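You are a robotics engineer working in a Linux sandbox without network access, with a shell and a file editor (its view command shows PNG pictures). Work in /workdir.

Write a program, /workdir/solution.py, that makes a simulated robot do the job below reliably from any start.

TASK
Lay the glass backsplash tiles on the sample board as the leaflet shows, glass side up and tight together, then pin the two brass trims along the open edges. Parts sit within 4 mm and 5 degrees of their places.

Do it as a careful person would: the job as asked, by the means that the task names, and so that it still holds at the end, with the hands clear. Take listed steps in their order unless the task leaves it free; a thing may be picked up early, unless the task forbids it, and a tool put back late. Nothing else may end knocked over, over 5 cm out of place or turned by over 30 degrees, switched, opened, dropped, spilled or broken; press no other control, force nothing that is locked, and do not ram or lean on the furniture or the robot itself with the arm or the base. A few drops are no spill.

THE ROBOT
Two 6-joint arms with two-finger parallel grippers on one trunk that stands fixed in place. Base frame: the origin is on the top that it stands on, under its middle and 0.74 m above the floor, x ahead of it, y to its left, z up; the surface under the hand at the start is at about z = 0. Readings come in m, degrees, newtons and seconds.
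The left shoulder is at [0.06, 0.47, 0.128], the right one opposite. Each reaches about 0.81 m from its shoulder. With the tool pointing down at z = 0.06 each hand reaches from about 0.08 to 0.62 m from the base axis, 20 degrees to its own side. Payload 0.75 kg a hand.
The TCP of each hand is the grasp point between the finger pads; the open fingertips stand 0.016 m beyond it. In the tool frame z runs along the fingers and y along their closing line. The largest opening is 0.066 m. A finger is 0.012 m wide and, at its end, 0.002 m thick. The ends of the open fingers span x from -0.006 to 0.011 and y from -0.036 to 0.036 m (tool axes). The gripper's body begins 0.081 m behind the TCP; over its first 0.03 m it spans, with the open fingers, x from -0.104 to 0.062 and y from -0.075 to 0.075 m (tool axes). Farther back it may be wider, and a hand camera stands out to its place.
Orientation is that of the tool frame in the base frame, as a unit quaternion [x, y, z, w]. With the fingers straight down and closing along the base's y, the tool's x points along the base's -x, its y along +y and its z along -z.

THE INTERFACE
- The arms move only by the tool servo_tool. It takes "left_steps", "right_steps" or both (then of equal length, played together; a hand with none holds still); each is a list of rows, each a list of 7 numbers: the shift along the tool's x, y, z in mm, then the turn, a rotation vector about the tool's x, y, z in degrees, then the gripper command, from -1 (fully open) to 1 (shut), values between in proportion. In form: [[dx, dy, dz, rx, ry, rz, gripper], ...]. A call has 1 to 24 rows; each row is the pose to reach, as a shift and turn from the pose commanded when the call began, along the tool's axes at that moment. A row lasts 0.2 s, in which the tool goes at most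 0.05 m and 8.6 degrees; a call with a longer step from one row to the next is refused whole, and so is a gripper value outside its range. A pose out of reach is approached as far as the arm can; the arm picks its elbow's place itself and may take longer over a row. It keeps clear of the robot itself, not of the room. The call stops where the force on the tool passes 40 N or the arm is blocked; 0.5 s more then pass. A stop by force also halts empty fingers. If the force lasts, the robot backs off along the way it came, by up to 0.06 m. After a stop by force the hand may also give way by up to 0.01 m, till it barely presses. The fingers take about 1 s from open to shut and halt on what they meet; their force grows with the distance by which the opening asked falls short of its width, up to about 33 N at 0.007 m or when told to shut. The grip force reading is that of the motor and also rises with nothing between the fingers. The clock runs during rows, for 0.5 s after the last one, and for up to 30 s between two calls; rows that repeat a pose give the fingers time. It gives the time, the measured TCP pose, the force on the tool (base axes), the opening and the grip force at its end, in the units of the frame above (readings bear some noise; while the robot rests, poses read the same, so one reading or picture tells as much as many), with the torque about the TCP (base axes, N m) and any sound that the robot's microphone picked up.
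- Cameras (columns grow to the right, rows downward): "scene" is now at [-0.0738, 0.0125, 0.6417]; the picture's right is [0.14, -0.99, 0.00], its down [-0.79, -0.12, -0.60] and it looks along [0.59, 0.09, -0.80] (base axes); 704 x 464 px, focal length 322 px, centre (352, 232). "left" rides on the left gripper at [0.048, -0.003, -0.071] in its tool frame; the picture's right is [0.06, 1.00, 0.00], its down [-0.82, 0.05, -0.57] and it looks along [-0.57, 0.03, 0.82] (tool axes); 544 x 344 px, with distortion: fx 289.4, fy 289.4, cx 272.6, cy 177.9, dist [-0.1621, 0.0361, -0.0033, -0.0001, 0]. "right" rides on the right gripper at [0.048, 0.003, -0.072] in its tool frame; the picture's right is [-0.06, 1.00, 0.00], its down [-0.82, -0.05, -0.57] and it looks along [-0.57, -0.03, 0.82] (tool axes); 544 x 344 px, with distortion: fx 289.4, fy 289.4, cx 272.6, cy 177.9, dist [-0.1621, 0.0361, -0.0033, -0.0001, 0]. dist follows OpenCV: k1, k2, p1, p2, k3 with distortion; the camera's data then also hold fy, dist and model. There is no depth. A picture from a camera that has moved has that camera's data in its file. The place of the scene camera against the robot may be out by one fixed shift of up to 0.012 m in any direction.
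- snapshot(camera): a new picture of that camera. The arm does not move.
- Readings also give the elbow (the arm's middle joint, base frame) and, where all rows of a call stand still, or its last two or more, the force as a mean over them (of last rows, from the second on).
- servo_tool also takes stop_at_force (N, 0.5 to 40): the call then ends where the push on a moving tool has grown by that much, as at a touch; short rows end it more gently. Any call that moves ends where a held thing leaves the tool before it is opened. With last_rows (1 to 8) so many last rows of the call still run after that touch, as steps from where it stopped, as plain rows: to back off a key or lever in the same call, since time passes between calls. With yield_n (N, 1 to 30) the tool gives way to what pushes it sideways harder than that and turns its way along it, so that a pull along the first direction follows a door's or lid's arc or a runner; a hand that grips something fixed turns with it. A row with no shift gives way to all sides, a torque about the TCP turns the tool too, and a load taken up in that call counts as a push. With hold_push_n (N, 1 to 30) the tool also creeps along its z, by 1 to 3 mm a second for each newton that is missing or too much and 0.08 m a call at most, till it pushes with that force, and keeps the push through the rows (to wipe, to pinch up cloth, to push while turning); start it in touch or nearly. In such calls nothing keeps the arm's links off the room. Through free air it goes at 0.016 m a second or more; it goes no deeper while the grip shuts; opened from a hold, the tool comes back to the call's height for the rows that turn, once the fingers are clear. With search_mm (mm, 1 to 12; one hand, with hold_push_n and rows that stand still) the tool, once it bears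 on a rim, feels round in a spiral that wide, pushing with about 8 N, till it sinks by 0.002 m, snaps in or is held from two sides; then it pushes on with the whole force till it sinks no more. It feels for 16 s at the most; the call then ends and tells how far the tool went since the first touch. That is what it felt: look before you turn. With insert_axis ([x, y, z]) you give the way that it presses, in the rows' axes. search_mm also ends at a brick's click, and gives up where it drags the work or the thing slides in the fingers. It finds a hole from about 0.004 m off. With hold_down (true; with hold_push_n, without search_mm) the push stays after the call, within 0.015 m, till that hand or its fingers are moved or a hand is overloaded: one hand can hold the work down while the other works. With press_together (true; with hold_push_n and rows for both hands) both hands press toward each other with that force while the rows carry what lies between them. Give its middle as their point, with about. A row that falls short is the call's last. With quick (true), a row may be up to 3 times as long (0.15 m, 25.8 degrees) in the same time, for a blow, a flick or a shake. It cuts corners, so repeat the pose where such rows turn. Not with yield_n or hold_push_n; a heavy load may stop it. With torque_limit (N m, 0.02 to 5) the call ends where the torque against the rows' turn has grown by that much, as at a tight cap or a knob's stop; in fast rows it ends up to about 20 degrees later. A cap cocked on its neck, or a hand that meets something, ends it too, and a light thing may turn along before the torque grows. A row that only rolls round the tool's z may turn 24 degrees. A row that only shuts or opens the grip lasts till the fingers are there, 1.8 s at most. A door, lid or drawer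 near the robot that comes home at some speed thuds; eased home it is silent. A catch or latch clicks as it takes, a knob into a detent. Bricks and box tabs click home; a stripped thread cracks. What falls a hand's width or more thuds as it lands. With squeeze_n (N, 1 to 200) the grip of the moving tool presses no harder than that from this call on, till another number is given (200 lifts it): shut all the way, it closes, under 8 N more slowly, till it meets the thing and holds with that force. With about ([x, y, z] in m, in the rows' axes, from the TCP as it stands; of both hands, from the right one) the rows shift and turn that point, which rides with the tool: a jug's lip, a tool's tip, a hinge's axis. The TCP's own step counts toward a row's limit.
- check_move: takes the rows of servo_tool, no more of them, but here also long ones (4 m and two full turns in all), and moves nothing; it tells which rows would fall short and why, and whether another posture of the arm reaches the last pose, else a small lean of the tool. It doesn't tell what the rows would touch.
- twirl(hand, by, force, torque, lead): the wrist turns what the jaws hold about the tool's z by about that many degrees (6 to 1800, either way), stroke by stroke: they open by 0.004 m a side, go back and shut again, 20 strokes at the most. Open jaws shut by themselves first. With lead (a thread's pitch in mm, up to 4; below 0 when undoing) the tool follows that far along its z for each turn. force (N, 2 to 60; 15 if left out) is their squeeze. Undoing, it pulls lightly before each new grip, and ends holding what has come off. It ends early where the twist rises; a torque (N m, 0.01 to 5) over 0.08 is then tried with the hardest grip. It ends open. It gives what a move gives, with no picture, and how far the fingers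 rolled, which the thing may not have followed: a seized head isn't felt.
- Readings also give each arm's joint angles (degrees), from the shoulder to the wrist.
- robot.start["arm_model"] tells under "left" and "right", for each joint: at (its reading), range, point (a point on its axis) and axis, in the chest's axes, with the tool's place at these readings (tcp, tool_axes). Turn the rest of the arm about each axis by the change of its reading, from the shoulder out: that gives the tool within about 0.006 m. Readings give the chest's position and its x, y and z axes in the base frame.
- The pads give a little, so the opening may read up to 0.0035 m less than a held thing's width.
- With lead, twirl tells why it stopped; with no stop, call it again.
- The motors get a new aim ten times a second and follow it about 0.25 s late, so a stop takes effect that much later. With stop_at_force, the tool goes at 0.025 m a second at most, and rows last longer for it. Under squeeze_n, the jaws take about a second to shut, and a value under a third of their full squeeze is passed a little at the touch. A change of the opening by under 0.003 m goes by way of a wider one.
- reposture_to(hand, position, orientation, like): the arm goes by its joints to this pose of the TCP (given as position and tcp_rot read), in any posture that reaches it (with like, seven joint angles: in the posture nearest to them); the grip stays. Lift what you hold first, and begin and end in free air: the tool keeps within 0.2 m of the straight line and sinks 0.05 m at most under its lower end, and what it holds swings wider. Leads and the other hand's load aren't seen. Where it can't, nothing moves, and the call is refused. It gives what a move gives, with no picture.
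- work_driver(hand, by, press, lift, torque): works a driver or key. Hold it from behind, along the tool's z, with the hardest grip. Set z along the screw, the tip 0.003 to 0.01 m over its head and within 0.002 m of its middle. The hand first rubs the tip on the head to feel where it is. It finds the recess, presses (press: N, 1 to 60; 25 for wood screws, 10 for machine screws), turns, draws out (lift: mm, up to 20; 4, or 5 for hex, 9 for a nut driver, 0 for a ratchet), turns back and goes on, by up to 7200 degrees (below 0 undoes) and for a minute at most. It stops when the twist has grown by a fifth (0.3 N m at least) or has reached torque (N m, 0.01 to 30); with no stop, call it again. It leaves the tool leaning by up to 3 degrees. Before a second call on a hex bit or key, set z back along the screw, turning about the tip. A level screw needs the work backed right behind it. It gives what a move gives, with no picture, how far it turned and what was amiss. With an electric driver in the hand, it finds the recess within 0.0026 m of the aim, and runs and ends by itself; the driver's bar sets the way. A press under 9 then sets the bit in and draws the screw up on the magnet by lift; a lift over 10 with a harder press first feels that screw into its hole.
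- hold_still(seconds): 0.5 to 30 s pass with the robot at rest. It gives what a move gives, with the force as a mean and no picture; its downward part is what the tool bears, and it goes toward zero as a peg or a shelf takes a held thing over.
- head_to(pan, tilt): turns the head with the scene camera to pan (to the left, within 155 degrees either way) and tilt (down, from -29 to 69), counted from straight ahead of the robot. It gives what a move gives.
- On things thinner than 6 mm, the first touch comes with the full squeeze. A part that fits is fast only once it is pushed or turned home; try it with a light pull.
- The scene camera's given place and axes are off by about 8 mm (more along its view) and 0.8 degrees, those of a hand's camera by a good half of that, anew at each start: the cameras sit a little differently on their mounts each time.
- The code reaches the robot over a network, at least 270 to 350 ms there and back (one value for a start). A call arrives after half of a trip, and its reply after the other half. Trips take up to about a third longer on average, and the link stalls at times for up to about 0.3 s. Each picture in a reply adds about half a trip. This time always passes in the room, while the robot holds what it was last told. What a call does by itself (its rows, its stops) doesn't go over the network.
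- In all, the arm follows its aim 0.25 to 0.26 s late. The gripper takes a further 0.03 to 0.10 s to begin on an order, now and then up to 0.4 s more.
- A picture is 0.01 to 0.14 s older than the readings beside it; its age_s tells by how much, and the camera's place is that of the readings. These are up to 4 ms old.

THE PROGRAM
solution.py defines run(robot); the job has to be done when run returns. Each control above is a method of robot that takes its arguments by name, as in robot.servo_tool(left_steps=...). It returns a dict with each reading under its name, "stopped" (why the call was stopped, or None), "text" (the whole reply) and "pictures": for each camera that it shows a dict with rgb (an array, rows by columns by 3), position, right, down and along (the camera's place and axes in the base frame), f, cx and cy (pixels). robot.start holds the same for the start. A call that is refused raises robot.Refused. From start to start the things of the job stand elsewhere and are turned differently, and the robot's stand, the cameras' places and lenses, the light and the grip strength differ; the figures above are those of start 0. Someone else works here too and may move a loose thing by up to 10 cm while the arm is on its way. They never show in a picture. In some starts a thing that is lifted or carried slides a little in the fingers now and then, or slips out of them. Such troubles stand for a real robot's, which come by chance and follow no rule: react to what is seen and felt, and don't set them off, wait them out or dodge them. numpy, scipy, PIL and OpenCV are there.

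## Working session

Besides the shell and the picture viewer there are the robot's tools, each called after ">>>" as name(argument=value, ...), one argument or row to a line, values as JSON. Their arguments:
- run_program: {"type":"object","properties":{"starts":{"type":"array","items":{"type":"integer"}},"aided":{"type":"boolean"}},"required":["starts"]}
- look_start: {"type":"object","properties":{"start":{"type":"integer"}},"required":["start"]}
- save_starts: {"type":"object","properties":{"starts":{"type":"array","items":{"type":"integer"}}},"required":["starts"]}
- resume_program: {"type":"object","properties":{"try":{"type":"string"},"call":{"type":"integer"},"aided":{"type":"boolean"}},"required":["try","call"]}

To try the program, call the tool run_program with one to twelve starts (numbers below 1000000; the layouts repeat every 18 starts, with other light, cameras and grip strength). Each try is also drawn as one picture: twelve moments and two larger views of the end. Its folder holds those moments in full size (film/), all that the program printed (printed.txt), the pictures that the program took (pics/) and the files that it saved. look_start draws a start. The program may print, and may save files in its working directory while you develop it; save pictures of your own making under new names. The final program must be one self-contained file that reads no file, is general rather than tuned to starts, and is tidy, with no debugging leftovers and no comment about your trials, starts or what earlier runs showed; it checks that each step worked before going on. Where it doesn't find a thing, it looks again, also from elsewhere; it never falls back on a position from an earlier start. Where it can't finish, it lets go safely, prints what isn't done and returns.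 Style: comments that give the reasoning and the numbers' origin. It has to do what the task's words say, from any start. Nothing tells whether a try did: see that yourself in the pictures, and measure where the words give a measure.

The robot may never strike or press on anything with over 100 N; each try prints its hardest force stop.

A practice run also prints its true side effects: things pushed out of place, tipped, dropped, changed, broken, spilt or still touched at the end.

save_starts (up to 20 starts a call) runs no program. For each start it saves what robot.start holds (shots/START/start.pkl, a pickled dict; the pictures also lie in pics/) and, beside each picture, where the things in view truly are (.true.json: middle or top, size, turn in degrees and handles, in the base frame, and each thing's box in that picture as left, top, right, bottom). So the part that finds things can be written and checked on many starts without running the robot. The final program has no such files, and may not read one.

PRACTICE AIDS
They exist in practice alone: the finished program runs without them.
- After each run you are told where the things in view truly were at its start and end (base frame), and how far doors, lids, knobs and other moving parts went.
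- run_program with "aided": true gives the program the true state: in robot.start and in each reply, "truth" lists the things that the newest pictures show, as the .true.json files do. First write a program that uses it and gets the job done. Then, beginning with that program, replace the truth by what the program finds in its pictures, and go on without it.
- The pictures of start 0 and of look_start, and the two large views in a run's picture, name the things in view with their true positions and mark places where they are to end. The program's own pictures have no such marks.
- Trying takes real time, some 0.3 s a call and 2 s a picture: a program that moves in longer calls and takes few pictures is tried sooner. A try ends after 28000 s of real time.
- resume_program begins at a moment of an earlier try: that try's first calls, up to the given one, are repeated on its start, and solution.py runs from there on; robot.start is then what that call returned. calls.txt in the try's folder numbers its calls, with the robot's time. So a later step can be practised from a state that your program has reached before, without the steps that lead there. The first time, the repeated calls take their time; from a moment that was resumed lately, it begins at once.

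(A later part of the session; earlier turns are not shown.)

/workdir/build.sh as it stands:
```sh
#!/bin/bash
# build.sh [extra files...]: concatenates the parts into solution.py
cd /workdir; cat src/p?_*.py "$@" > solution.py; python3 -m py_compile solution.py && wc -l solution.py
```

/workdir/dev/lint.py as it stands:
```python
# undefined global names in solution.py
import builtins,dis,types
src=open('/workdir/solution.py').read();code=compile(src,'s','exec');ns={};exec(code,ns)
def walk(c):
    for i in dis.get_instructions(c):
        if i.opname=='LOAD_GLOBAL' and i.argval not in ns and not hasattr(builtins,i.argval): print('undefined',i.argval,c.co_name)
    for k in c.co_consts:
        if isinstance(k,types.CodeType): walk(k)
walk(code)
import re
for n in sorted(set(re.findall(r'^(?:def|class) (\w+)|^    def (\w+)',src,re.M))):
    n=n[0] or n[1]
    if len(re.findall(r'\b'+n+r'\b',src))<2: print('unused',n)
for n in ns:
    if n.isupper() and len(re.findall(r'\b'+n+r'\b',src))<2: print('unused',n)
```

>>> run_program(
  starts=[3,5,8,15],
  aided=true,
)

```text
start 3: the program ran to its end; ended at 558 s after 250 calls; force stops 0; side effects: none; picture: runs/041_start3/film.png
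truly, at the start (base frame, m): sample board middle [0.315, 0.076, 0.017], turned -166.0 degrees; green tile middle [0.459, 0.433, 0.026], turned -93.0 degrees; green tile middle [0.379, 0.437, 0.026], turned -93.0 degrees; green half tile middle [0.373, 0.318, 0.026], turned -93.0 degrees; blue mosaic strip middle [0.37, -0.204, 0.026], turned -96.0 degrees; blue mosaic strip middle [0.424, -0.21, 0.026], turned -96.0 degrees; white half tile middle [0.293, 0.322, 0.026], turned -93.0 degrees; white tile middle [0.489, -0.214, 0.026], turned -96.0 degrees; white tile middle [0.299, 0.441, 0.026], turned -93.0 degrees; green tile middle [0.305, -0.194, 0.026], turned -96.0 degrees; teal tile middle [0.219, 0.445, 0.026], turned -93.0 degrees; teal half tile middle [0.453, 0.314, 0.026], turned -93.0 degrees; short brass trim middle [0.271, -0.303, 0.021], turned 162.0 degrees; long brass trim middle [0.333, -0.417, 0.012], turned -2.0 degrees; trim board middle [0.384, -0.258, 0.015], turned -96.0 degrees; tile board middle [0.347, 0.394, 0.011], turned -93.0 degrees
truly, at the end (base frame, m): sample board middle [0.315, 0.076, 0.017], turned -166.0 degrees; green half tile middle [0.373, 0.318, 0.026], turned -93.0 degrees; blue mosaic strip middle [0.37, -0.204, 0.026], turned -96.0 degrees; blue mosaic strip middle [0.424, -0.21, 0.026], turned -96.0 degrees; white tile middle [0.489, -0.214, 0.026], turned -96.0 degrees; green tile middle [0.305, -0.194, 0.026], turned -96.0 degrees; teal half tile middle [0.453, 0.314, 0.026], turned -93.0 degrees; long brass trim middle [0.315, 0.17, 0.04], turned -20.0 degrees; tile board middle [0.347, 0.394, 0.011], turned -93.0 degrees; trim board middle [0.384, -0.258, 0.015], turned -96.0 degrees; leaflet middle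 [0.66, 0.144, 0.133], turned -84.0 degrees; round vase middle [0.65, -0.56, 0.095], turned 110.0 degrees
t=160 dropped short brass trim
t=172  ex [('short', 90, 27, 'true', [(90, 26)])] 
t=250  ex [('short', 0, 34, 'true', [(0, 32)])] 
t=265 HELD short brass trim [(0, 73)] gap 11.1
t=301 Trouble: the right arm stopped in row 8 (right hand): the held thing left the tool; the commanded pose is now the measured one
t=339  ex [('long ', 90, 18, 'true', [(90, 6)])] 
t=400  ex [('long ', 92, 35, 'true', [(97, 37)])] 
t=482  ex [('long ', 1, 36, 'true', [(0, 32)])] 
t=509 dropped long brass trim
t=531  ex [('long ', 0, 39, 'true', [(1, 34)])] blind
t=546 HELD long brass trim [(1, 73)] gap 11.4
calls 250 pics 85 sim s 557.7 cpu 27

start 5: the program ran to its end; ended at 508 s after 231 calls; force stops 0; side effects: none; picture: runs/041_start5/film.png
truly, at the start (base frame, m): sample board middle [0.35, 0.096, 0.017], turned -86.0 degrees; green tile middle [0.502, 0.522, 0.026], turned -100.0 degrees; green tile middle [0.423, 0.536, 0.026], turned -100.0 degrees; green half tile middle [0.403, 0.418, 0.026], turned -100.0 degrees; blue mosaic strip middle [0.299, -0.212, 0.026], turned -95.0 degrees; blue mosaic strip middle [0.354, -0.217, 0.026], turned -95.0 degrees; white half tile middle [0.324, 0.431, 0.026], turned -100.0 degrees; white tile middle [0.419, -0.219, 0.026], turned -95.0 degrees; white tile middle [0.344, 0.55, 0.026], turned -100.0 degrees; green tile middle [0.234, -0.204, 0.026], turned -95.0 degrees; teal tile middle [0.265, 0.563, 0.026], turned -100.0 degrees; teal half tile middle [0.481, 0.404, 0.026], turned -100.0 degrees; short brass trim middle [0.31, -0.316, 0.028], turned -5.0 degrees; long brass trim middle [0.156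, -0.139, 0.012], turned 76.0 degrees; trim board middle [0.315, -0.266, 0.015], turned -95.0 degrees; tile board middle [0.386, 0.497, 0.011], turned -100.0 degrees
truly, at the end (base frame, m): sample board middle [0.35, 0.096, 0.017], turned -86.0 degrees; green tile middle [0.502, 0.522, 0.026], turned -100.0 degrees; green tile middle [0.423, 0.536, 0.026], turned -100.0 degrees; blue mosaic strip middle [0.299, -0.212, 0.026], turned -95.0 degrees; blue mosaic strip middle [0.354, -0.217, 0.026], turned -95.0 degrees; white tile middle [0.419, -0.219, 0.026], turned -95.0 degrees; white tile middle [0.344, 0.55, 0.026], turned -100.0 degrees; green tile middle [0.234, -0.204, 0.026], turned -95.0 degrees; teal tile middle [0.265, 0.563, 0.026], turned -100.0 degrees; short brass trim middle [0.198, 0.2, 0.012], turned 90.0 degrees; long brass trim middle [0.336, 0.057, 0.032], turned 123.0 degrees; trim board middle [0.315, -0.266, 0.015], turned -95.0 degrees; leaflet middle [0.599, 0.116, 0.133], turned -90.0 degrees; round vase middle [0.6, -0.51, 0.095], turned 110.0 degrees; candelabra stand middle [0.225, 0.11, -0.177], turned -90.0 degrees
t=160 dropped short brass trim
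t=276  ex [('short', 0, 37, 'true', [(0, 32)])] 
t=291 HELD short brass trim [(1, 69)] gap 11.4
t=333 dropped long brass trim
t=364  ex [('long ', 1, 24, 'true', [(90, 26)])] blind
t=378 Trouble: the fingers shut to 0 mm on the long brass trim
t=404  ex [('long ', 90, 24, 'true', [(90, 26)])] blind
t=480  ex [('long ', 1, 35, 'true', [(0, 32)])] blind
t=496 HELD long brass trim [(0, 70)] gap 11.0
calls 231 pics 83 sim s 507.6 cpu 27

start 8: the program ran to its end; ended at 429 s after 204 calls; force stops 0; side effects: none; picture: runs/041_start8/film.png
truly, at the start (base frame, m): sample board middle [0.33, -0.065, 0.017], turned -90.0 degrees; green tile middle [0.437, 0.334, 0.026], turned -105.0 degrees; green tile middle [0.36, 0.355, 0.026], turned -105.0 degrees; green half tile middle [0.328, 0.24, 0.026], turned -105.0 degrees; blue mosaic strip middle [0.375, -0.331, 0.026], turned -92.0 degrees; white tile middle [0.44, -0.33, 0.026], turned -92.0 degrees; white tile middle [0.282, 0.377, 0.026], turned -105.0 degrees; green tile middle [0.255, -0.323, 0.026], turned -92.0 degrees; teal tile middle [0.205, 0.398, 0.026], turned -105.0 degrees; teal half tile middle [0.405, 0.218, 0.026], turned -105.0 degrees; short brass trim middle [0.336, -0.431, 0.028], turned -2.0 degrees; long brass trim middle [0.268, -0.514, 0.019], turned 25.0 degrees; trim board middle [0.338, -0.381, 0.015], turned -92.0 degrees; leaflet middle [0.62, -0.04, 0.133], turned -90.0 degrees; tile board middle [0.319, 0.32, 0.011], turned -105.0 degrees; round vase middle [0.6, -0.66, 0.095], turned 110.0 degrees
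truly, at the end (base frame, m): sample board middle [0.33, -0.065, 0.017], turned -90.0 degrees; green tile middle [0.437, 0.334, 0.026], turned -105.0 degrees; green tile middle [0.36, 0.355, 0.026], turned -105.0 degrees; white half tile middle [0.25, 0.261, 0.026], turned -105.0 degrees; white tile middle [0.44, -0.33, 0.026], turned -92.0 degrees; white tile middle [0.282, 0.377, 0.026], turned -105.0 degrees; teal tile middle [0.205, 0.398, 0.026], turned -105.0 degrees; teal half tile middle [0.405, 0.218, 0.026], turned -105.0 degrees; short brass trim middle [0.2, -0.199, 0.019], turned 90.0 degrees; long brass trim middle [0.283, -0.104, 0.026], turned 60.0 degrees; tile board middle [0.319, 0.32, 0.011], turned -105.0 degrees; trim board middle [0.338, -0.381, 0.015], turned -92.0 degrees; leaflet middle [0.62, -0.04, 0.133], turned -90.0 degrees; candelabra stand middle [0.225, -0.04, -0.177], turned -90.0 degrees; pink glass column middle [0.285, 0.365, -0.229], turned -90.0 degrees
t=151 dropped short brass trim
t=171  ex [('short', 1, 37, 'true', [(2, 34)])] 
t=186 HELD short brass trim [(2, 71)] gap 11.0
t=233 dropped long brass trim
t=267  ex [('long ', 5, 34, 'true', [(90, 33)])] blind
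t=281 Trouble: the fingers shut to 0 mm on the long brass trim
t=317  ex [('long ', 90, 36, 'true', [(90, 33)])] blind
t=401  ex [('long ', 1, 36, 'true', [(0, 32)])] blind
t=416 HELD long brass trim [(4, 70)] gap 11.1
calls 204 pics 73 sim s 428.6 cpu 24

start 15: the program ran to its end; ended at 488 s after 222 calls; force stops 0; side effects: none; picture: runs/041_start15/film.png
truly, at the start (base frame, m): sample board middle [0.371, 0.106, 0.017], turned 90.0 degrees; green tile middle [0.573, 0.51, 0.026], turned -90.0 degrees; green tile middle [0.493, 0.51, 0.026], turned -90.0 degrees; green half tile middle [0.493, 0.39, 0.026], turned -90.0 degrees; blue mosaic strip middle [0.373, -0.188, 0.026], turned -94.0 degrees; blue mosaic strip middle [0.428, -0.192, 0.026], turned -94.0 degrees; white half tile middle [0.413, 0.391, 0.026], turned -90.0 degrees; white tile middle [0.493, -0.194, 0.026], turned -94.0 degrees; white tile middle [0.413, 0.511, 0.026], turned -90.0 degrees; green tile middle [0.309, -0.18, 0.026], turned -94.0 degrees; teal tile middle [0.333, 0.511, 0.026], turned -90.0 degrees; teal half tile middle [0.573, 0.39, 0.026], turned -90.0 degrees; short brass trim middle [0.386, -0.291, 0.028], turned -4.0 degrees; long brass trim middle [0.408, -0.414, 0.014], turned -160.0 degrees; trim board middle [0.389, -0.242, 0.015], turned -94.0 degrees; leaflet middle [0.67, 0.11, 0.133], turned -90.0 degrees
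truly, at the end (base frame, m): sample board middle [0.371, 0.106, 0.017], turned 90.0 degrees; green tile middle [0.573, 0.51, 0.026], turned -90.0 degrees; green tile middle [0.493, 0.51, 0.026], turned -90.0 degrees; blue mosaic strip middle [0.373, -0.188, 0.026], turned -94.0 degrees; blue mosaic strip middle [0.428, -0.192, 0.026], turned -94.0 degrees; white half tile middle [0.413, 0.391, 0.026], turned -90.0 degrees; white tile middle [0.493, -0.194, 0.026], turned -94.0 degrees; white tile middle [0.413, 0.511, 0.026], turned -90.0 degrees; green tile middle [0.309, -0.18, 0.026], turned -94.0 degrees; teal tile middle [0.333, 0.511, 0.026], turned -90.0 degrees; short brass trim middle [0.199, 0.202, 0.012], turned 90.0 degrees; long brass trim middle [0.357, 0.107, 0.032], turned -60.0 degrees; trim board middle [0.389, -0.242, 0.015], turned -94.0 degrees; leaflet middle [0.67, 0.11, 0.133], turned -90.0 degrees; candelabra stand middle [0.275, 0.11, -0.177], turned -90.0 degrees; round vase middle [0.65, -0.51, 0.095], turned 110.0 degrees
t=176  ex [('short', 0, 37, 'true', [(0, 32)])] 
t=201 dropped short brass trim
t=239  ex [('short', 89, 26, 'true', [(90, 26)])] 
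t=316  ex [('short', 1, 37, 'true', [(0, 32)])] 
t=330 HELD short brass trim [(0, 71)] gap 11.3
t=405  ex [('long ', 0, 37, 'true', [(0, 32)])] 
t=428 dropped long brass trim
t=463  ex [('long ', 1, 39, 'true', [(1, 34)])] blind
t=478 HELD long brass trim [(1, 73)] gap 11.3
calls 222 pics 79 sim s 488.1 cpu 24
```

```bash
cd /workdir; ./build.sh; python3 dev/lint.py; cp solution.py old/solution_042.py; cp -r src old/src_042; diff old/solution_039.py solution.py; grep -n -E "open\(|pickle|truth|import " solution.py
```

```text
2554 solution.py
1250a1251,1266
> Sighting = namedtuple("Sighting", "kind fit hand plumb on_side signs")
> 
> 
> def sight_trim(picture, kind, fit):
>     """What a picture tells of a trim that was fitted as if upright. On its side, it is 2 mm wider and lower."""
>     unrolled = fit.pose @ turn(0, -math.atan2(fit.pose[2, 1], fit.pose[2, 2]))
>     upright = fit_shape(picture, part_shape(kind), unrolled, spread(2.5, 3, 6, 1, 3, 0.7))
>     lying = fit_shape(picture, part_shape(kind), unrolled @ turn(0, math.pi / 2), spread(2.5, 6, 3, 1, 0.7, 3))
>     on_side = lying.support > max(upright.support + 0.04, 0.88)
>     if on_side:
>         fit = lying._replace(pose=lying.pose @ turn(0, -math.pi / 2))
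>     # A slanting view mixes width and height, so only a plumb one can rule out that it lies on its side.
>     _, aside, height = apply(inverse(unrolled), picture.camera[:3, 3])
>     return Sighting(kind, fit, picture.hand, abs(aside) < 0.15 * height, on_side, pin_signs(picture, kind, fit.pose))
> 
> 
2305a2322,2323
> PLUMB_LEAN = 15  # degrees; the hand's camera then looks nearly straight down on what it views
> UPRIGHT_GAP = 12.5 * MM  # a trim's width reads 11.3 mm between the pads, its height 13.4 mm
2310a2329,2330
>     misgripped = None  # the kind of a trim that didn't feel upright at the last grip
> 
2316,2324c2336,2343
<     def examine(self, glimpse):
<         """Finds out which trim was glimpsed, just where it lies, and which way its pins point."""
<         if glimpse.kind not in TRIM_KINDS:
<             return super().examine(glimpse)
<         self.loose.remove(glimpse)
<         pose, best = level(glimpse.pose), None
<         for attempt in range(4):
<             views = list(itertools.islice(self.views_across(pose, 0.135 + 0.01 * attempt, (0, 15, -15)), 2))
<             if not views or (best and best[0].support > 0.92):
---
>     def sightings(self, glimpse):
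>         """Looks at a glimpsed trim from either side till it is sure, and from straight above if it may have rolled over."""
>         pose, sightings = level(glimpse.pose), []
>         for attempt in range(5):
>             settled = attempt == 4 or any(each.fit.support > 0.92 and not each.on_side for each in sightings)
>             roll_known = not glimpse.astray or any(each.plumb or each.signs.max() > PIN_SIGN for each in sightings)
>             views = list(itertools.islice(self.views_across(pose, 0.135 + 0.01 * attempt, [PLUMB_LEAN] if settled else (0, 15, -15)), 2))
>             if not views or (settled and (roll_known or not sightings)):
2326c2345
<             picture = self.look(*views[attempt % len(views)])
---
>             picture = self.look(*views[0 if settled else attempt % len(views)])
2335c2354,2355
<                 fit = refit(picture, part_shape(glimpse.kind), glimpse.pose, spread(4, 3), spread(12, 6), least=SURE_SUPPORT)
---
>                 upright = glimpse.pose @ as_it_lies(glimpse.kind, glimpse.pose)[0]
>                 fit = refit(picture, part_shape(glimpse.kind), upright, spread(4, 3), spread(12, 6), least=SURE_SUPPORT)
2338,2341c2358,2359
<                 kind, fit = measured
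<                 middle = fit.pose
<                 if best is None or fit.support > best[0].support:
<                     best = fit, kind, picture
---
>                 sightings.append(sight_trim(picture, *measured))
>                 middle = sightings[-1].fit.pose
2343,2349c2361,2397
<         if best:
<             fit, kind, picture = best
<             signs = pin_signs(picture, kind, fit.pose)
<             roll = turn(0, (signs.argmax() + 1) * math.pi / 2 * (signs.max() > PIN_SIGN))
<             part = Part(kind, fit.pose @ roll, spread(3, 1.5), picture.hand, (True, 2.0), glimpse.astray)
<             part.examined = True
<             self.loose = [other for other in self.loose if not other.overlaps(part) and not (other.kind == kind and other.examined)] + [part]
---
>         return sightings
> 
>     def examine(self, glimpse):
>         """Finds out which trim was glimpsed, just where it lies, and which way its pins point."""
>         if glimpse.kind not in TRIM_KINDS:
>             return super().examine(glimpse)
>         self.loose.remove(glimpse)
>         sightings = self.sightings(glimpse)
>         if not sightings:
>             return
>         best = max(sightings, key=lambda each: each.fit.support)
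>         sightings = [each for each in sightings if each.kind == best.kind] if glimpse.astray else [best]
>         signs = np.max([each.signs for each in sightings], 0)
>         doubtful = self.misgripped == best.kind and not any(each.plumb for each in sightings)
>         quarters, self.misgripped = 0, None
>         if signs.max() > PIN_SIGN:
>             quarters = signs.argmax() + 1
>         elif glimpse.astray and (doubtful or any(each.on_side for each in sightings)):
>             quarters = 1 if signs[0] > signs[2] else 3
>         part = Part(best.kind, best.fit.pose @ turn(0, quarters * math.pi / 2), spread(3, 1.5), best.hand, (True, 2.0), glimpse.astray)
>         part.examined = True
>         self.loose = [other for other in self.loose if not other.overlaps(part) and not (other.kind == part.kind and other.examined)] + [part]
> 
>     def pick(self, arm, part, grip):
>         """A fallen trim that only seems upright feels too wide, or looks so much nearer that the fingers shut over it."""
>         if part.kind not in TRIM_KINDS or not part.astray:
>             return super().pick(arm, part, grip)
>         try:
>             picked = super().pick(arm, part, grip)
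>             if picked and face_up(part.pose) and arm.gap > UPRIGHT_GAP:
>                 arm.load.hold = arm.load.hold @ turn(0, math.pi / 2)
>                 raise Trouble(f"the {part.kind.name} lies on its side")
>         except Trouble:
>             part.examined = False
>             self.misgripped = part.kind if arm.load and face_up(part.pose) else None
>             raise
>         return picked
11:import contextlib
12:import functools
13:import itertools
14:import math
15:import re
16:from collections import Counter, namedtuple
18:import cv2
19:import numpy as np
20:from scipy.spatial.transform import Rotation
1830:    def is_open(self, slot):
1834:        return [slot for slot in sum(ROWS, []) + TRIMS if self.is_open(slot)]
2300:        if self.is_open(slot) and not self.slide_in(slot):
2478:        if self.is_open(slot):
```

>>> run_program(
  starts=[124,125,126,127,128,129,130,131,132,133,134,135],
)

```text
start 124: the program ran to its end; ended at 1398 s after 632 calls; force stops 0; side effects: none; picture: runs/042_start124/film.png
truly, at the start (base frame, m): sample board middle [0.347, 0.159, 0.017], turned -86.0 degrees; green tile middle [0.438, 0.518, 0.026], turned -99.0 degrees; green tile middle [0.359, 0.531, 0.026], turned -99.0 degrees; green half tile middle [0.34, 0.412, 0.026], turned -99.0 degrees; blue mosaic strip middle [0.367, -0.136, 0.026], turned -99.0 degrees; blue mosaic strip middle [0.421, -0.144, 0.026], turned -99.0 degrees; white half tile middle [0.261, 0.425, 0.026], turned -99.0 degrees; white tile middle [0.486, -0.151, 0.026], turned -99.0 degrees; white tile middle [0.28, 0.544, 0.026], turned -99.0 degrees; teal half tile middle [0.419, 0.4, 0.026], turned -99.0 degrees; long brass trim middle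 [0.17, -0.029, 0.012], turned -86.0 degrees; tile board middle [0.322, 0.491, 0.011], turned -99.0 degrees; round vase middle [0.65, -0.46, 0.095], turned 110.0 degrees; trim board middle [0.379, -0.19, 0.015], turned -99.0 degrees
truly, at the end (base frame, m): sample board middle [0.347, 0.159, 0.017], turned -86.0 degrees; white half tile middle [0.342, 0.27, 0.024], turned -176.0 degrees; white tile middle [0.355, 0.096, 0.024], turned -86.0 degrees; white tile middle [0.347, 0.195, 0.024], turned 94.0 degrees; green tile middle [0.294, 0.241, 0.024], turned -86.0 degrees; teal tile middle [0.302, 0.141, 0.024], turned 94.0 degrees; teal half tile middle [0.307, 0.067, 0.024], turned -176.0 degrees; short brass trim middle [0.365, 0.039, 0.023], turned -176.0 degrees; long brass trim middle [0.266, 0.169, 0.023], turned -86.0 degrees; tile board middle [0.322, 0.491, 0.011], turned -99.0 degrees; trim board middle [0.379, -0.19, 0.015], turned -99.0 degrees; round vase middle [0.65, -0.46, 0.095], turned 110.0 degrees; scroll arm middle [0.175, 0.438, -0.231], turned -90.0 degrees; arm board middle [0.275, 0.475, -0.271], turned -90.0 degrees
Trouble: the right arm stopped in row 8 (right hand): the held thing left the tool; the commanded pose is now the measured one
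Trouble: the right fingers came down on something
Trouble: the right fingers came down on something
Trouble: the right fingers came down on something
Trouble: the right fingers came down on something
Trouble: the left arm stopped in row 11 (left hand): the held thing left the tool; the commanded pose is now the measured one

start 125: the program ran to its end; ended at 1427 s after 722 calls; force stops 0; side effects: none; picture: runs/042_start125/film.png
truly, at the start (base frame, m): sample board middle [0.31, 0.061, 0.017], turned -16.0 degrees; green tile middle [0.546, 0.48, 0.026], turned -95.0 degrees; green tile middle [0.466, 0.487, 0.026], turned -95.0 degrees; green half tile middle [0.456, 0.368, 0.026], turned -95.0 degrees; blue mosaic strip middle [0.347, -0.233, 0.026], turned -99.0 degrees; blue mosaic strip middle [0.401, -0.242, 0.026], turned -99.0 degrees; white half tile middle [0.376, 0.375, 0.026], turned -95.0 degrees; white tile middle [0.466, -0.248, 0.026], turned -99.0 degrees; white tile middle [0.386, 0.494, 0.026], turned -95.0 degrees; green tile middle [0.283, -0.221, 0.026], turned -99.0 degrees; teal tile middle [0.307, 0.501, 0.026], turned -95.0 degrees; teal half tile middle [0.535, 0.361, 0.026], turned -95.0 degrees; short brass trim middle [0.351, -0.337, 0.028], turned -9.0 degrees; long brass trim middle [0.384, -0.443, 0.019], turned -154.0 degrees; trim board middle [0.359, -0.288, 0.015], turned -99.0 degrees; leaflet middle [0.669, 0.079, 0.133], turned -94.0 degrees
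truly, at the end (base frame, m): sample board middle [0.31, 0.061, 0.017], turned -16.0 degrees; green tile middle [0.346, 0.131, 0.024], turned 164.0 degrees; green half tile middle [0.417, 0.111, 0.024], turned -106.0 degrees; blue mosaic strip middle [0.371, 0.085, 0.024], turned -16.0 degrees; white tile middle [0.372, 0.046, 0.024], turned -16.0 degrees; teal tile middle [0.311, 0.012, 0.024], turned 164.0 degrees; teal half tile middle [0.383, -0.009, 0.024], turned -106.0 degrees; short brass trim middle [0.429, 0.035, 0.023], turned 74.0 degrees; long brass trim middle [0.273, -0.01, 0.023], turned -16.0 degrees; tile board middle [0.432, 0.445, 0.011], turned -95.0 degrees; trim board middle [0.359, -0.288, 0.015], turned -99.0 degrees; round vase middle [0.65, -0.56, 0.095], turned 110.0 degrees; scroll arm middle [0.275, 0.338, -0.231], turned -90.0 degrees; scroll arm middle [0.175, 0.338, -0.231], turned -90.0 degrees
Trouble: the left arm stopped in row 12 (left hand): the held thing left the tool; the commanded pose is now the measured one
Trouble: the white tile is no longer at [0.382 0.137 0.044]
Trouble: the right fingers came down on something

start 126: the program ran to its end; ended at 1279 s after 576 calls; force stops 0; side effects: none; picture: runs/042_start126/film.png
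truly, at the start (base frame, m): sample board middle [0.367, 0.111, 0.017], turned -79.0 degrees; green tile middle [0.6, 0.578, 0.026], turned -88.0 degrees; green tile middle [0.521, 0.576, 0.026], turned -88.0 degrees; green half tile middle [0.524, 0.456, 0.026], turned -88.0 degrees; blue mosaic strip middle [0.367, -0.155, 0.026], turned -88.0 degrees; blue mosaic strip middle [0.422, -0.154, 0.026], turned -88.0 degrees; white half tile middle [0.444, 0.454, 0.026], turned -88.0 degrees; white tile middle [0.487, -0.149, 0.026], turned -88.0 degrees; white tile middle [0.441, 0.574, 0.026], turned -88.0 degrees; green tile middle [0.302, -0.154, 0.026], turned -88.0 degrees; teal tile middle [0.361, 0.571, 0.026], turned -88.0 degrees; teal half tile middle [0.604, 0.458, 0.026], turned -88.0 degrees; short brass trim middle [0.339, -0.294, 0.026], turned -23.0 degrees; long brass trim middle [0.345, -0.397, 0.012], turned 174.0 degrees; trim board middle [0.389, -0.206, 0.015], turned -88.0 degrees; tile board middle [0.492, 0.53, 0.011], turned -88.0 degrees
truly, at the end (base frame, m): sample board middle [0.367, 0.111, 0.017], turned -79.0 degrees; green tile middle [0.446, 0.111, 0.024], turned 101.0 degrees; green tile middle [0.427, 0.209, 0.024], turned 101.0 degrees; green half tile middle [0.46, 0.038, 0.024], turned -169.0 degrees; blue mosaic strip middle [0.393, 0.19, 0.024], turned -79.0 degrees; blue mosaic strip middle [0.417, 0.068, 0.024], turned -79.0 degrees; white half tile middle [0.35, 0.22, 0.024], turned -169.0 degrees; white tile middle [0.383, 0.049, 0.024], turned -79.0 degrees; white tile middle [0.364, 0.147, 0.024], turned 101.0 degrees; green tile middle [0.306, 0.186, 0.024], turned -79.0 degrees; teal tile middle [0.325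, 0.088, 0.024], turned 101.0 degrees; teal half tile middle [0.339, 0.015, 0.024], turned -169.0 degrees; short brass trim middle [0.398, -0.007, 0.023], turned 11.0 degrees; long brass trim middle [0.286, 0.111, 0.023], turned 101.0 degrees; tile board middle [0.492, 0.53, 0.011], turned -88.0 degrees; trim board middle [0.389, -0.206, 0.015], turned -88.0 degrees
Trouble: the left arm stopped in row 8 (left hand): the held thing left the tool; the commanded pose is now the measured one
Trouble: the green tile is no longer at [0.36  0.318 0.017]

start 127: the program ran to its end; ended at 1267 s after 621 calls; force stops 0; side effects: none; picture: runs/042_start127/film.png
truly, at the start (base frame, m): sample board middle [0.313, 0.116, 0.017], turned -94.0 degrees; green tile middle [0.453, 0.571, 0.026], turned -77.0 degrees; green tile middle [0.375, 0.553, 0.026], turned -77.0 degrees; green half tile middle [0.403, 0.436, 0.026], turned -77.0 degrees; blue mosaic strip middle [0.267, -0.139, 0.026], turned -92.0 degrees; blue mosaic strip middle [0.322, -0.141, 0.026], turned -92.0 degrees; white half tile middle [0.325, 0.418, 0.026], turned -77.0 degrees; white tile middle [0.387, -0.141, 0.026], turned -92.0 degrees; white tile middle [0.297, 0.535, 0.026], turned -77.0 degrees; green tile middle [0.202, -0.133, 0.026], turned -92.0 degrees; teal tile middle [0.219, 0.516, 0.026], turned -77.0 degrees; teal half tile middle [0.48, 0.455, 0.026], turned -77.0 degrees; short brass trim middle [0.283, -0.242, 0.028], turned -2.0 degrees; long brass trim middle [0.226, -0.336, 0.012], turned -179.0 degrees; trim board middle [0.285, -0.192, 0.015], turned -92.0 degrees; leaflet middle [0.584, 0.095, 0.133], turned -84.0 degrees
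truly, at the end (base frame, m): sample board middle [0.313, 0.116, 0.017], turned -94.0 degrees; green tile middle [0.39, 0.096, 0.024], turned 86.0 degrees; green tile middle [0.396, 0.196, 0.024], turned 86.0 degrees; green half tile middle [0.384, 0.022, 0.024], turned 176.0 degrees; blue mosaic strip middle [0.359, 0.186, 0.024], turned -94.0 degrees; blue mosaic strip middle [0.35, 0.061, 0.024], turned -94.0 degrees; white half tile middle [0.324, 0.226, 0.024], turned 176.0 degrees; white tile middle [0.312, 0.052, 0.024], turned -94.0 degrees; white tile middle [0.319, 0.151, 0.024], turned 86.0 degrees; green tile middle [0.273, 0.204, 0.024], turned 86.0 degrees; teal tile middle [0.266, 0.105, 0.024], turned 86.0 degrees; teal half tile middle [0.26, 0.03, 0.024], turned 176.0 degrees; short brass trim middle [0.313, -0.006, 0.023], turned -4.0 degrees; long brass trim middle [0.235, 0.137, 0.023], turned 86.0 degrees; tile board middle [0.356, 0.502, 0.011], turned -77.0 degrees; trim board middle [0.285, -0.192, 0.015], turned -92.0 degrees
Trouble: the right arm can't reach [0.233 0.148 0.08 ]

start 128: the program ran to its end; ended at 1238 s after 563 calls; force stops 0; side effects: none; picture: runs/042_start128/film.png
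truly, at the start (base frame, m): sample board middle [0.386, 0.012, 0.017], turned -91.0 degrees; green tile middle [0.516, 0.454, 0.026], turned -79.0 degrees; green tile middle [0.438, 0.438, 0.026], turned -79.0 degrees; green half tile middle [0.462, 0.32, 0.026], turned -79.0 degrees; blue mosaic strip middle [0.333, -0.257, 0.026], turned -95.0 degrees; blue mosaic strip middle [0.388, -0.262, 0.026], turned -95.0 degrees; white half tile middle [0.383, 0.304, 0.026], turned -79.0 degrees; white tile middle [0.453, -0.265, 0.026], turned -95.0 degrees; white tile middle [0.359, 0.422, 0.026], turned -79.0 degrees; green tile middle [0.268, -0.248, 0.026], turned -95.0 degrees; teal tile middle [0.281, 0.406, 0.026], turned -79.0 degrees; teal half tile middle [0.54, 0.336, 0.026], turned -79.0 degrees; short brass trim middle [0.17, -0.241, 0.019], turned -123.0 degrees; long brass trim middle [0.339, -0.41, 0.028], turned -5.0 degrees; trim board middle [0.348, -0.311, 0.015], turned -95.0 degrees; tile board middle [0.417, 0.388, 0.011], turned -79.0 degrees
truly, at the end (base frame, m): sample board middle [0.386, 0.012, 0.017], turned -91.0 degrees; green tile middle [0.464, -0.004, 0.024], turned 89.0 degrees; green tile middle [0.465, 0.096, 0.024], turned -91.0 degrees; green half tile middle [0.463, -0.078, 0.024], turned -91.0 degrees; blue mosaic strip middle [0.428, 0.084, 0.024], turned -91.0 degrees; blue mosaic strip middle [0.426, -0.041, 0.024], turned -91.0 degrees; white half tile middle [0.391, 0.122, 0.024], turned 179.0 degrees; white tile middle [0.389, -0.052, 0.024], turned -91.0 degrees; white tile middle [0.39, 0.047, 0.024], turned -91.0 degrees; green tile middle [0.341, 0.098, 0.024], turned 89.0 degrees; teal tile middle [0.34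, -0.002, 0.024], turned -91.0 degrees; teal half tile middle [0.339, -0.077, 0.024], turned -91.0 degrees; short brass trim middle [0.394, -0.11, 0.023], turned 179.0 degrees; long brass trim middle [0.307, 0.029, 0.023], turned 89.0 degrees; tile board middle [0.417, 0.388, 0.011], turned -79.0 degrees; trim board middle [0.348, -0.311, 0.015], turned -95.0 degrees
Trouble: the long brass trim doesn't sit in its holes

start 129: the program ran to its end; ended at 1204 s after 647 calls; force stops 0; side effects: none; picture: runs/042_start129/film.png
truly, at the start (base frame, m): sample board middle [0.315, 0.076, 0.017], turned -166.0 degrees; green tile middle [0.459, 0.433, 0.026], turned -93.0 degrees; green tile middle [0.379, 0.437, 0.026], turned -93.0 degrees; green half tile middle [0.373, 0.318, 0.026], turned -93.0 degrees; blue mosaic strip middle [0.37, -0.204, 0.026], turned -96.0 degrees; blue mosaic strip middle [0.424, -0.21, 0.026], turned -96.0 degrees; white half tile middle [0.293, 0.322, 0.026], turned -93.0 degrees; white tile middle [0.489, -0.214, 0.026], turned -96.0 degrees; white tile middle [0.299, 0.441, 0.026], turned -93.0 degrees; green tile middle [0.305, -0.194, 0.026], turned -96.0 degrees; teal tile middle [0.219, 0.445, 0.026], turned -93.0 degrees; teal half tile middle [0.453, 0.314, 0.026], turned -93.0 degrees; short brass trim middle [0.271, -0.303, 0.021], turned 162.0 degrees; long brass trim middle [0.333, -0.417, 0.012], turned -2.0 degrees; trim board middle [0.384, -0.258, 0.015], turned -96.0 degrees; tile board middle [0.347, 0.394, 0.011], turned -93.0 degrees
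truly, at the end (base frame, m): sample board middle [0.316, 0.075, 0.017], turned -166.0 degrees; green tile middle [0.32, -0.003, 0.024], turned -166.0 degrees; green tile middle [0.417, 0.02, 0.024], turned -166.0 degrees; green half tile middle [0.247, -0.021, 0.024], turned -76.0 degrees; blue mosaic strip middle [0.275, 0.024, 0.024], turned -166.0 degrees; blue mosaic strip middle [0.396, 0.053, 0.024], turned -166.0 degrees; white half tile middle [0.423, 0.098, 0.024], turned -76.0 degrees; white tile middle [0.254, 0.057, 0.024], turned -166.0 degrees; white tile middle [0.351, 0.08, 0.024], turned 14.0 degrees; green tile middle [0.388, 0.14, 0.024], turned -166.0 degrees; teal tile middle [0.291, 0.117, 0.024], turned 14.0 degrees; teal half tile middle [0.218, 0.099, 0.024], turned -76.0 degrees; short brass trim middle [0.199, 0.038, 0.023], turned -76.0 degrees; long brass trim middle [0.312, 0.156, 0.023], turned 14.0 degrees; tile board middle [0.347, 0.394, 0.011], turned -93.0 degrees; trim board middle [0.384, -0.258, 0.015], turned -96.0 degrees
Trouble: the left arm stopped in row 22 (left hand): the held thing left the tool; the commanded pose is now the measured one

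start 130: the program ran to its end; ended at 1410 s after 726 calls; force stops 0; side effects: none; picture: runs/042_start130/film.png
truly, at the start (base frame, m): sample board middle [0.302, 0.061, 0.017], turned -98.0 degrees; green tile middle [0.464, 0.527, 0.026], turned -81.0 degrees; green tile middle [0.385, 0.514, 0.026], turned -81.0 degrees; green half tile middle [0.404, 0.396, 0.026], turned -81.0 degrees; blue mosaic strip middle [0.275, -0.199, 0.026], turned -91.0 degrees; white half tile middle [0.325, 0.384, 0.026], turned -81.0 degrees; white tile middle [0.34, -0.198, 0.026], turned -91.0 degrees; white tile middle [0.306, 0.502, 0.026], turned -81.0 degrees; green tile middle [0.155, -0.194, 0.026], turned -91.0 degrees; teal half tile middle [0.483, 0.408, 0.026], turned -81.0 degrees; short brass trim middle [0.238, -0.435, 0.012], turned -19.0 degrees; long brass trim middle [0.237, -0.351, 0.028], turned -1.0 degrees; tile board middle [0.363, 0.465, 0.011], turned -81.0 degrees; trim board middle [0.239, -0.251, 0.015], turned -91.0 degrees; leaflet middle [0.574, 0.092, 0.133], turned -90.0 degrees
truly, at the end (base frame, m): sample board middle [0.302, 0.061, 0.017], turned -98.0 degrees; green tile middle [0.376, 0.035, 0.024], turned 82.0 degrees; green tile middle [0.391, 0.134, 0.024], turned -98.0 degrees; green half tile middle [0.366, -0.038, 0.024], turned 172.0 degrees; blue mosaic strip middle [0.352, 0.127, 0.024], turned -98.0 degrees; blue mosaic strip middle [0.334, 0.004, 0.024], turned -98.0 degrees; white half tile middle [0.321, 0.169, 0.024], turned -98.0 degrees; white tile middle [0.296, -0.003, 0.024], turned -98.0 degrees; white tile middle [0.31, 0.096, 0.024], turned 82.0 degrees; green tile middle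 [0.268, 0.152, 0.024], turned -98.0 degrees; teal tile middle [0.254, 0.053, 0.024], turned -98.0 degrees; teal half tile middle [0.243, -0.021, 0.024], turned 172.0 degrees; short brass trim middle [0.293, -0.061, 0.023], turned -8.0 degrees; long brass trim middle [0.226, 0.088, 0.023], turned -98.0 degrees; tile board middle [0.363, 0.465, 0.011], turned -81.0 degrees; trim board middle [0.239, -0.251, 0.015], turned -91.0 degrees
Trouble: the left arm stopped in row 11 (left hand): the held thing left the tool; the commanded pose is now the measured one
Trouble: the left arm stopped in row 8 (left hand): the held thing left the tool; the commanded pose is now the measured one

start 131: the program ran to its end; ended at 1338 s after 609 calls; force stops 0; side effects: none; picture: runs/042_start131/film.png
truly, at the start (base frame, m): sample board middle [0.35, 0.096, 0.017], turned -86.0 degrees; green tile middle [0.502, 0.522, 0.026], turned -100.0 degrees; green tile middle [0.423, 0.536, 0.026], turned -100.0 degrees; green half tile middle [0.403, 0.418, 0.026], turned -100.0 degrees; blue mosaic strip middle [0.299, -0.212, 0.026], turned -95.0 degrees; blue mosaic strip middle [0.354, -0.217, 0.026], turned -95.0 degrees; white half tile middle [0.324, 0.431, 0.026], turned -100.0 degrees; white tile middle [0.419, -0.219, 0.026], turned -95.0 degrees; white tile middle [0.344, 0.55, 0.026], turned -100.0 degrees; teal half tile middle [0.481, 0.404, 0.026], turned -100.0 degrees; short brass trim middle [0.31, -0.316, 0.028], turned -5.0 degrees; long brass trim middle [0.156, -0.139, 0.012], turned 76.0 degrees; trim board middle [0.315, -0.266, 0.015], turned -95.0 degrees; leaflet middle [0.599, 0.116, 0.133], turned -90.0 degrees; tile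 board middle [0.386, 0.497, 0.011], turned -100.0 degrees
truly, at the end (base frame, m): sample board middle [0.351, 0.096, 0.017], turned -86.0 degrees; green tile middle [0.429, 0.086, 0.024], turned 94.0 degrees; green tile middle [0.423, 0.186, 0.024], turned 94.0 degrees; green half tile middle [0.434, 0.012, 0.024], turned -176.0 degrees; blue mosaic strip middle [0.394, 0.046, 0.024], turned -86.0 degrees; blue mosaic strip middle [0.386, 0.171, 0.024], turned -86.0 degrees; white half tile middle [0.347, 0.206, 0.024], turned -176.0 degrees; white tile middle [0.352, 0.131, 0.024], turned -86.0 degrees; white tile middle [0.358, 0.032, 0.024], turned 94.0 degrees; green tile middle [0.299, 0.178, 0.024], turned -86.0 degrees; teal tile middle [0.305, 0.078, 0.024], turned 94.0 degrees; teal half tile middle [0.31, 0.004, 0.024], turned -177.0 degrees; short brass trim middle [0.367, -0.025, 0.023], turned 4.0 degrees; long brass trim middle [0.271, 0.106, 0.023], turned 94.0 degrees; tile board middle [0.386, 0.497, 0.011], turned -100.0 degrees; trim board middle [0.315, -0.266, 0.015], turned -95.0 degrees
Trouble: the left arm stopped in row 11 (left hand): the held thing left the tool; the commanded pose is now the measured one
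Trouble: the left arm stopped in row 12 (left hand): the held thing left the tool; the commanded pose is now the measured one
Trouble: the right arm can't reach [0.287 0.172 0.068]

start 132: the program ran to its end; ended at 1284 s after 571 calls; force stops 0; side effects: none; picture: runs/042_start132/film.png
truly, at the start (base frame, m): sample board middle [0.379, 0.07, 0.017], turned -6.0 degrees; green tile middle [0.495, 0.464, 0.026], turned -100.0 degrees; green tile middle [0.416, 0.479, 0.026], turned -100.0 degrees; green half tile middle [0.395, 0.361, 0.026], turned -100.0 degrees; blue mosaic strip middle [0.326, -0.239, 0.026], turned -89.0 degrees; blue mosaic strip middle [0.381, -0.238, 0.026], turned -89.0 degrees; white half tile middle [0.316, 0.375, 0.026], turned -100.0 degrees; white tile middle [0.445, -0.234, 0.026], turned -89.0 degrees; white tile middle [0.338, 0.493, 0.026], turned -100.0 degrees; green tile middle [0.26, -0.237, 0.026], turned -89.0 degrees; teal half tile middle [0.474, 0.346, 0.026], turned -100.0 degrees; short brass trim middle [0.347, -0.34, 0.028], turned 1.0 degrees; long brass trim middle [0.385, -0.459, 0.019], turned 145.0 degrees; trim board middle [0.346, -0.29, 0.015], turned -89.0 degrees; leaflet middle [0.673, 0.074, 0.133], turned -89.0 degrees; tile board middle [0.379, 0.44, 0.011], turned -100.0 degrees
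truly, at the end (base frame, m): sample board middle [0.379, 0.07, 0.017], turned -6.0 degrees; green tile middle [0.401, 0.146, 0.024], turned 174.0 degrees; green tile middle [0.302, 0.156, 0.024], turned 174.0 degrees; green half tile middle [0.475, 0.139, 0.024], turned -96.0 degrees; blue mosaic strip middle [0.434, 0.106, 0.024], turned -6.0 degrees; white tile middle [0.443, 0.068, 0.024], turned 174.0 degrees; white tile middle [0.344, 0.077, 0.024], turned 174.0 degrees; green tile middle [0.289, 0.033, 0.024], turned -6.0 degrees; teal tile middle [0.389, 0.023, 0.024], turned -5.0 degrees; teal half tile middle [0.463, 0.016, 0.024], turned -6.0 degrees; short brass trim middle [0.501, 0.067, 0.023], turned -96.0 degrees; long brass trim middle [0.355, -0.006, 0.023], turned 174.0 degrees; tile board middle [0.379, 0.44, 0.011], turned -100.0 degrees; trim board middle [0.346, -0.29, 0.015], turned -89.0 degrees; round vase middle [0.65, -0.56, 0.095], turned 110.0 degrees; scroll arm middle [0.175, 0.338, -0.231], turned -90.0 degrees
Trouble: the left fingers came down on something

start 133: the program ran to its end; ended at 1280 s after 522 calls; force stops 0; side effects: none; picture: runs/042_start133/film.png
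truly, at the start (base frame, m): sample board middle [0.305, 0.076, 0.017], turned 9.0 degrees; green tile middle [0.467, 0.463, 0.026], turned -93.0 degrees; green half tile middle [0.46, 0.344, 0.026], turned -93.0 degrees; blue mosaic strip middle [0.316, -0.188, 0.026], turned -88.0 degrees; blue mosaic strip middle [0.371, -0.186, 0.026], turned -88.0 degrees; white half tile middle [0.38, 0.348, 0.026], turned -93.0 degrees; white tile middle [0.435, -0.181, 0.026], turned -88.0 degrees; white tile middle [0.388, 0.468, 0.026], turned -93.0 degrees; green tile middle [0.251, -0.188, 0.026], turned -88.0 degrees; teal tile middle [0.308, 0.473, 0.026], turned -93.0 degrees; teal half tile middle [0.54, 0.339, 0.026], turned -93.0 degrees; short brass trim middle [0.352, -0.311, 0.026], turned -178.0 degrees; long brass trim middle [0.28, -0.405, 0.019], turned -29.0 degrees; trim board middle [0.338, -0.24, 0.015], turned -88.0 degrees; tile board middle [0.435, 0.42, 0.011], turned -93.0 degrees; leaflet middle [0.653, 0.038, 0.133], turned -97.0 degrees
truly, at the end (base frame, m): sample board middle [0.305, 0.076, 0.017], turned 9.0 degrees; blue mosaic strip middle [0.316, -0.188, 0.026], turned -88.0 degrees; blue mosaic strip middle [0.371, -0.186, 0.026], turned -88.0 degrees; white tile middle [0.435, -0.181, 0.026], turned -88.0 degrees; green tile middle [0.251, -0.188, 0.026], turned -88.0 degrees; short brass trim middle [0.352, -0.311, 0.026], turned -178.0 degrees; long brass trim middle [0.28, -0.405, 0.019], turned -29.0 degrees; tile board middle [0.435, 0.42, 0.011], turned -93.0 degrees; trim board middle [0.338, -0.24, 0.015], turned -88.0 degrees; round vase middle [0.65, -0.56, 0.095], turned 110.0 degrees; scroll arm middle [0.275,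 0.338, -0.231], turned -90.0 degrees; scroll arm middle [0.375, 0.338, -0.231], turned -90.0 degrees; scroll arm middle [0.175, 0.338, -0.231], turned -90.0 degrees
Trouble: the left hand saw too little of the board to work by
Trouble: the left hand saw too little of the board to work by
Trouble: the left hand saw too little of the board to work by
Trouble: the left hand saw too little of the board to work by
Trouble: the left hand saw too little of the board to work by
Trouble: the left hand saw too little of the board to work by
Trouble: the left hand saw too little of the board to work by
Trouble: the left hand saw too little of the board to work by
Trouble: the left hand saw too little of the board to work by
Trouble: the left hand saw too little of the board to work by
Trouble: the left hand saw too little of the board to work by
Trouble: the left hand saw too little of the board to work by
Trouble: the left hand saw too little of the board to work by
Trouble: the left hand saw too little of the board to work by
Stopped, because the left hand saw too little of the board to work by. Not in place: green tile, green tile, green half tile, blue mosaic strip, blue mosaic strip, white half tile, white tile, white tile, green tile, teal tile, teal half tile, short brass trim, long brass trim

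start 134: the program ran to its end; ended at 1129 s after 572 calls; force stops 0; side effects: none; picture: runs/042_start134/film.png
truly, at the start (base frame, m): sample board middle [0.33, -0.065, 0.017], turned -90.0 degrees; green tile middle [0.437, 0.334, 0.026], turned -105.0 degrees; green tile middle [0.36, 0.355, 0.026], turned -105.0 degrees; green half tile middle [0.328, 0.24, 0.026], turned -105.0 degrees; blue mosaic strip middle [0.32, -0.329, 0.026], turned -92.0 degrees; blue mosaic strip middle [0.375, -0.331, 0.026], turned -92.0 degrees; white half tile middle [0.25, 0.261, 0.026], turned -105.0 degrees; white tile middle [0.44, -0.33, 0.026], turned -92.0 degrees; white tile middle [0.282, 0.377, 0.026], turned -105.0 degrees; teal tile middle [0.205, 0.398, 0.026], turned -105.0 degrees; teal half tile middle [0.405, 0.218, 0.026], turned -105.0 degrees; short brass trim middle [0.336, -0.431, 0.028], turned -2.0 degrees; long brass trim middle [0.268, -0.514, 0.019], turned 25.0 degrees; trim board middle [0.338, -0.381, 0.015], turned -92.0 degrees; leaflet middle [0.62, -0.04, 0.133], turned -90.0 degrees; tile board middle [0.319, 0.32, 0.011], turned -105.0 degrees
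truly, at the end (base frame, m): sample board middle [0.33, -0.065, 0.017], turned -90.0 degrees; green half tile middle [0.408, -0.153, 0.024], turned -180.0 degrees; blue mosaic strip middle [0.37, -0.116, 0.024], turned -90.0 degrees; white tile middle [0.333, -0.129, 0.024], turned -90.0 degrees; teal tile middle [0.284, -0.079, 0.024], turned 90.0 degrees; teal half tile middle [0.284, -0.154, 0.024], turned -180.0 degrees; short brass trim middle [0.339, -0.186, 0.023], turned 0.0 degrees; long brass trim middle [0.251, -0.049, 0.023], turned 90.0 degrees; trim board middle [0.338, -0.381, 0.015], turned -92.0 degrees; tile board middle [0.319, 0.32, 0.011], turned -105.0 degrees; round vase middle [0.6, -0.66, 0.095], turned 110.0 degrees

start 135: the program ran to its end; ended at 1073 s after 483 calls; force stops 0; side effects: none; picture: runs/042_start135/film.png
truly, at the start (base frame, m): sample board middle [0.344, 0.001, 0.017], turned 175.0 degrees; green tile middle [0.427, 0.37, 0.026], turned -79.0 degrees; green tile middle [0.349, 0.354, 0.026], turned -79.0 degrees; green half tile middle [0.372, 0.237, 0.026], turned -79.0 degrees; blue mosaic strip middle [0.288, -0.242, 0.026], turned -89.0 degrees; blue mosaic strip middle [0.343, -0.241, 0.026], turned -89.0 degrees; white half tile middle [0.294, 0.221, 0.026], turned -79.0 degrees; white tile middle [0.408, -0.236, 0.026], turned -89.0 degrees; white tile middle [0.27, 0.338, 0.026], turned -79.0 degrees; green tile middle [0.223, -0.241, 0.026], turned -89.0 degrees; teal half tile middle [0.451, 0.252, 0.026], turned -79.0 degrees; short brass trim middle [0.31, -0.344, 0.028], turned 1.0 degrees; long brass trim middle [0.341, -0.447, 0.012], turned 6.0 degrees; trim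 board middle [0.309, -0.294, 0.015], turned -89.0 degrees; tile board middle [0.328, 0.304, 0.011], turned -79.0 degrees; leaflet middle [0.655, -0.083, 0.133], turned -94.0 degrees
truly, at the end (base frame, m): sample board middle [0.344, 0.001, 0.017], turned 175.0 degrees; green tile middle [0.432, 0.04, 0.024], turned -5.0 degrees; green tile middle [0.323, -0.076, 0.024], turned 175.0 degrees; green half tile middle [0.249, -0.07, 0.024], turned 175.0 degrees; blue mosaic strip middle [0.289, -0.036, 0.024], turned 175.0 degrees; blue mosaic strip middle [0.413, -0.046, 0.024], turned -5.0 degrees; white half tile middle [0.453, -0.012, 0.024], turned 175.0 degrees; white tile middle [0.28, 0.002, 0.024], turned 175.0 degrees; white tile middle [0.379, -0.006, 0.024], turned -5.0 degrees; green tile middle [0.422, -0.084, 0.024], turned 175.0 degrees; teal tile middle [0.333, 0.048, 0.024], turned -5.0 degrees; teal half tile middle [0.259, 0.054, 0.024], turned -95.0 degrees; short brass trim middle [0.221, 0.002, 0.023], turned 85.0 degrees; long brass trim middle [0.366, 0.079, 0.023], turned -5.0 degrees; tile board middle [0.328, 0.304, 0.011], turned -79.0 degrees; trim board middle [0.309, -0.294, 0.015], turned -89.0 degrees
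```

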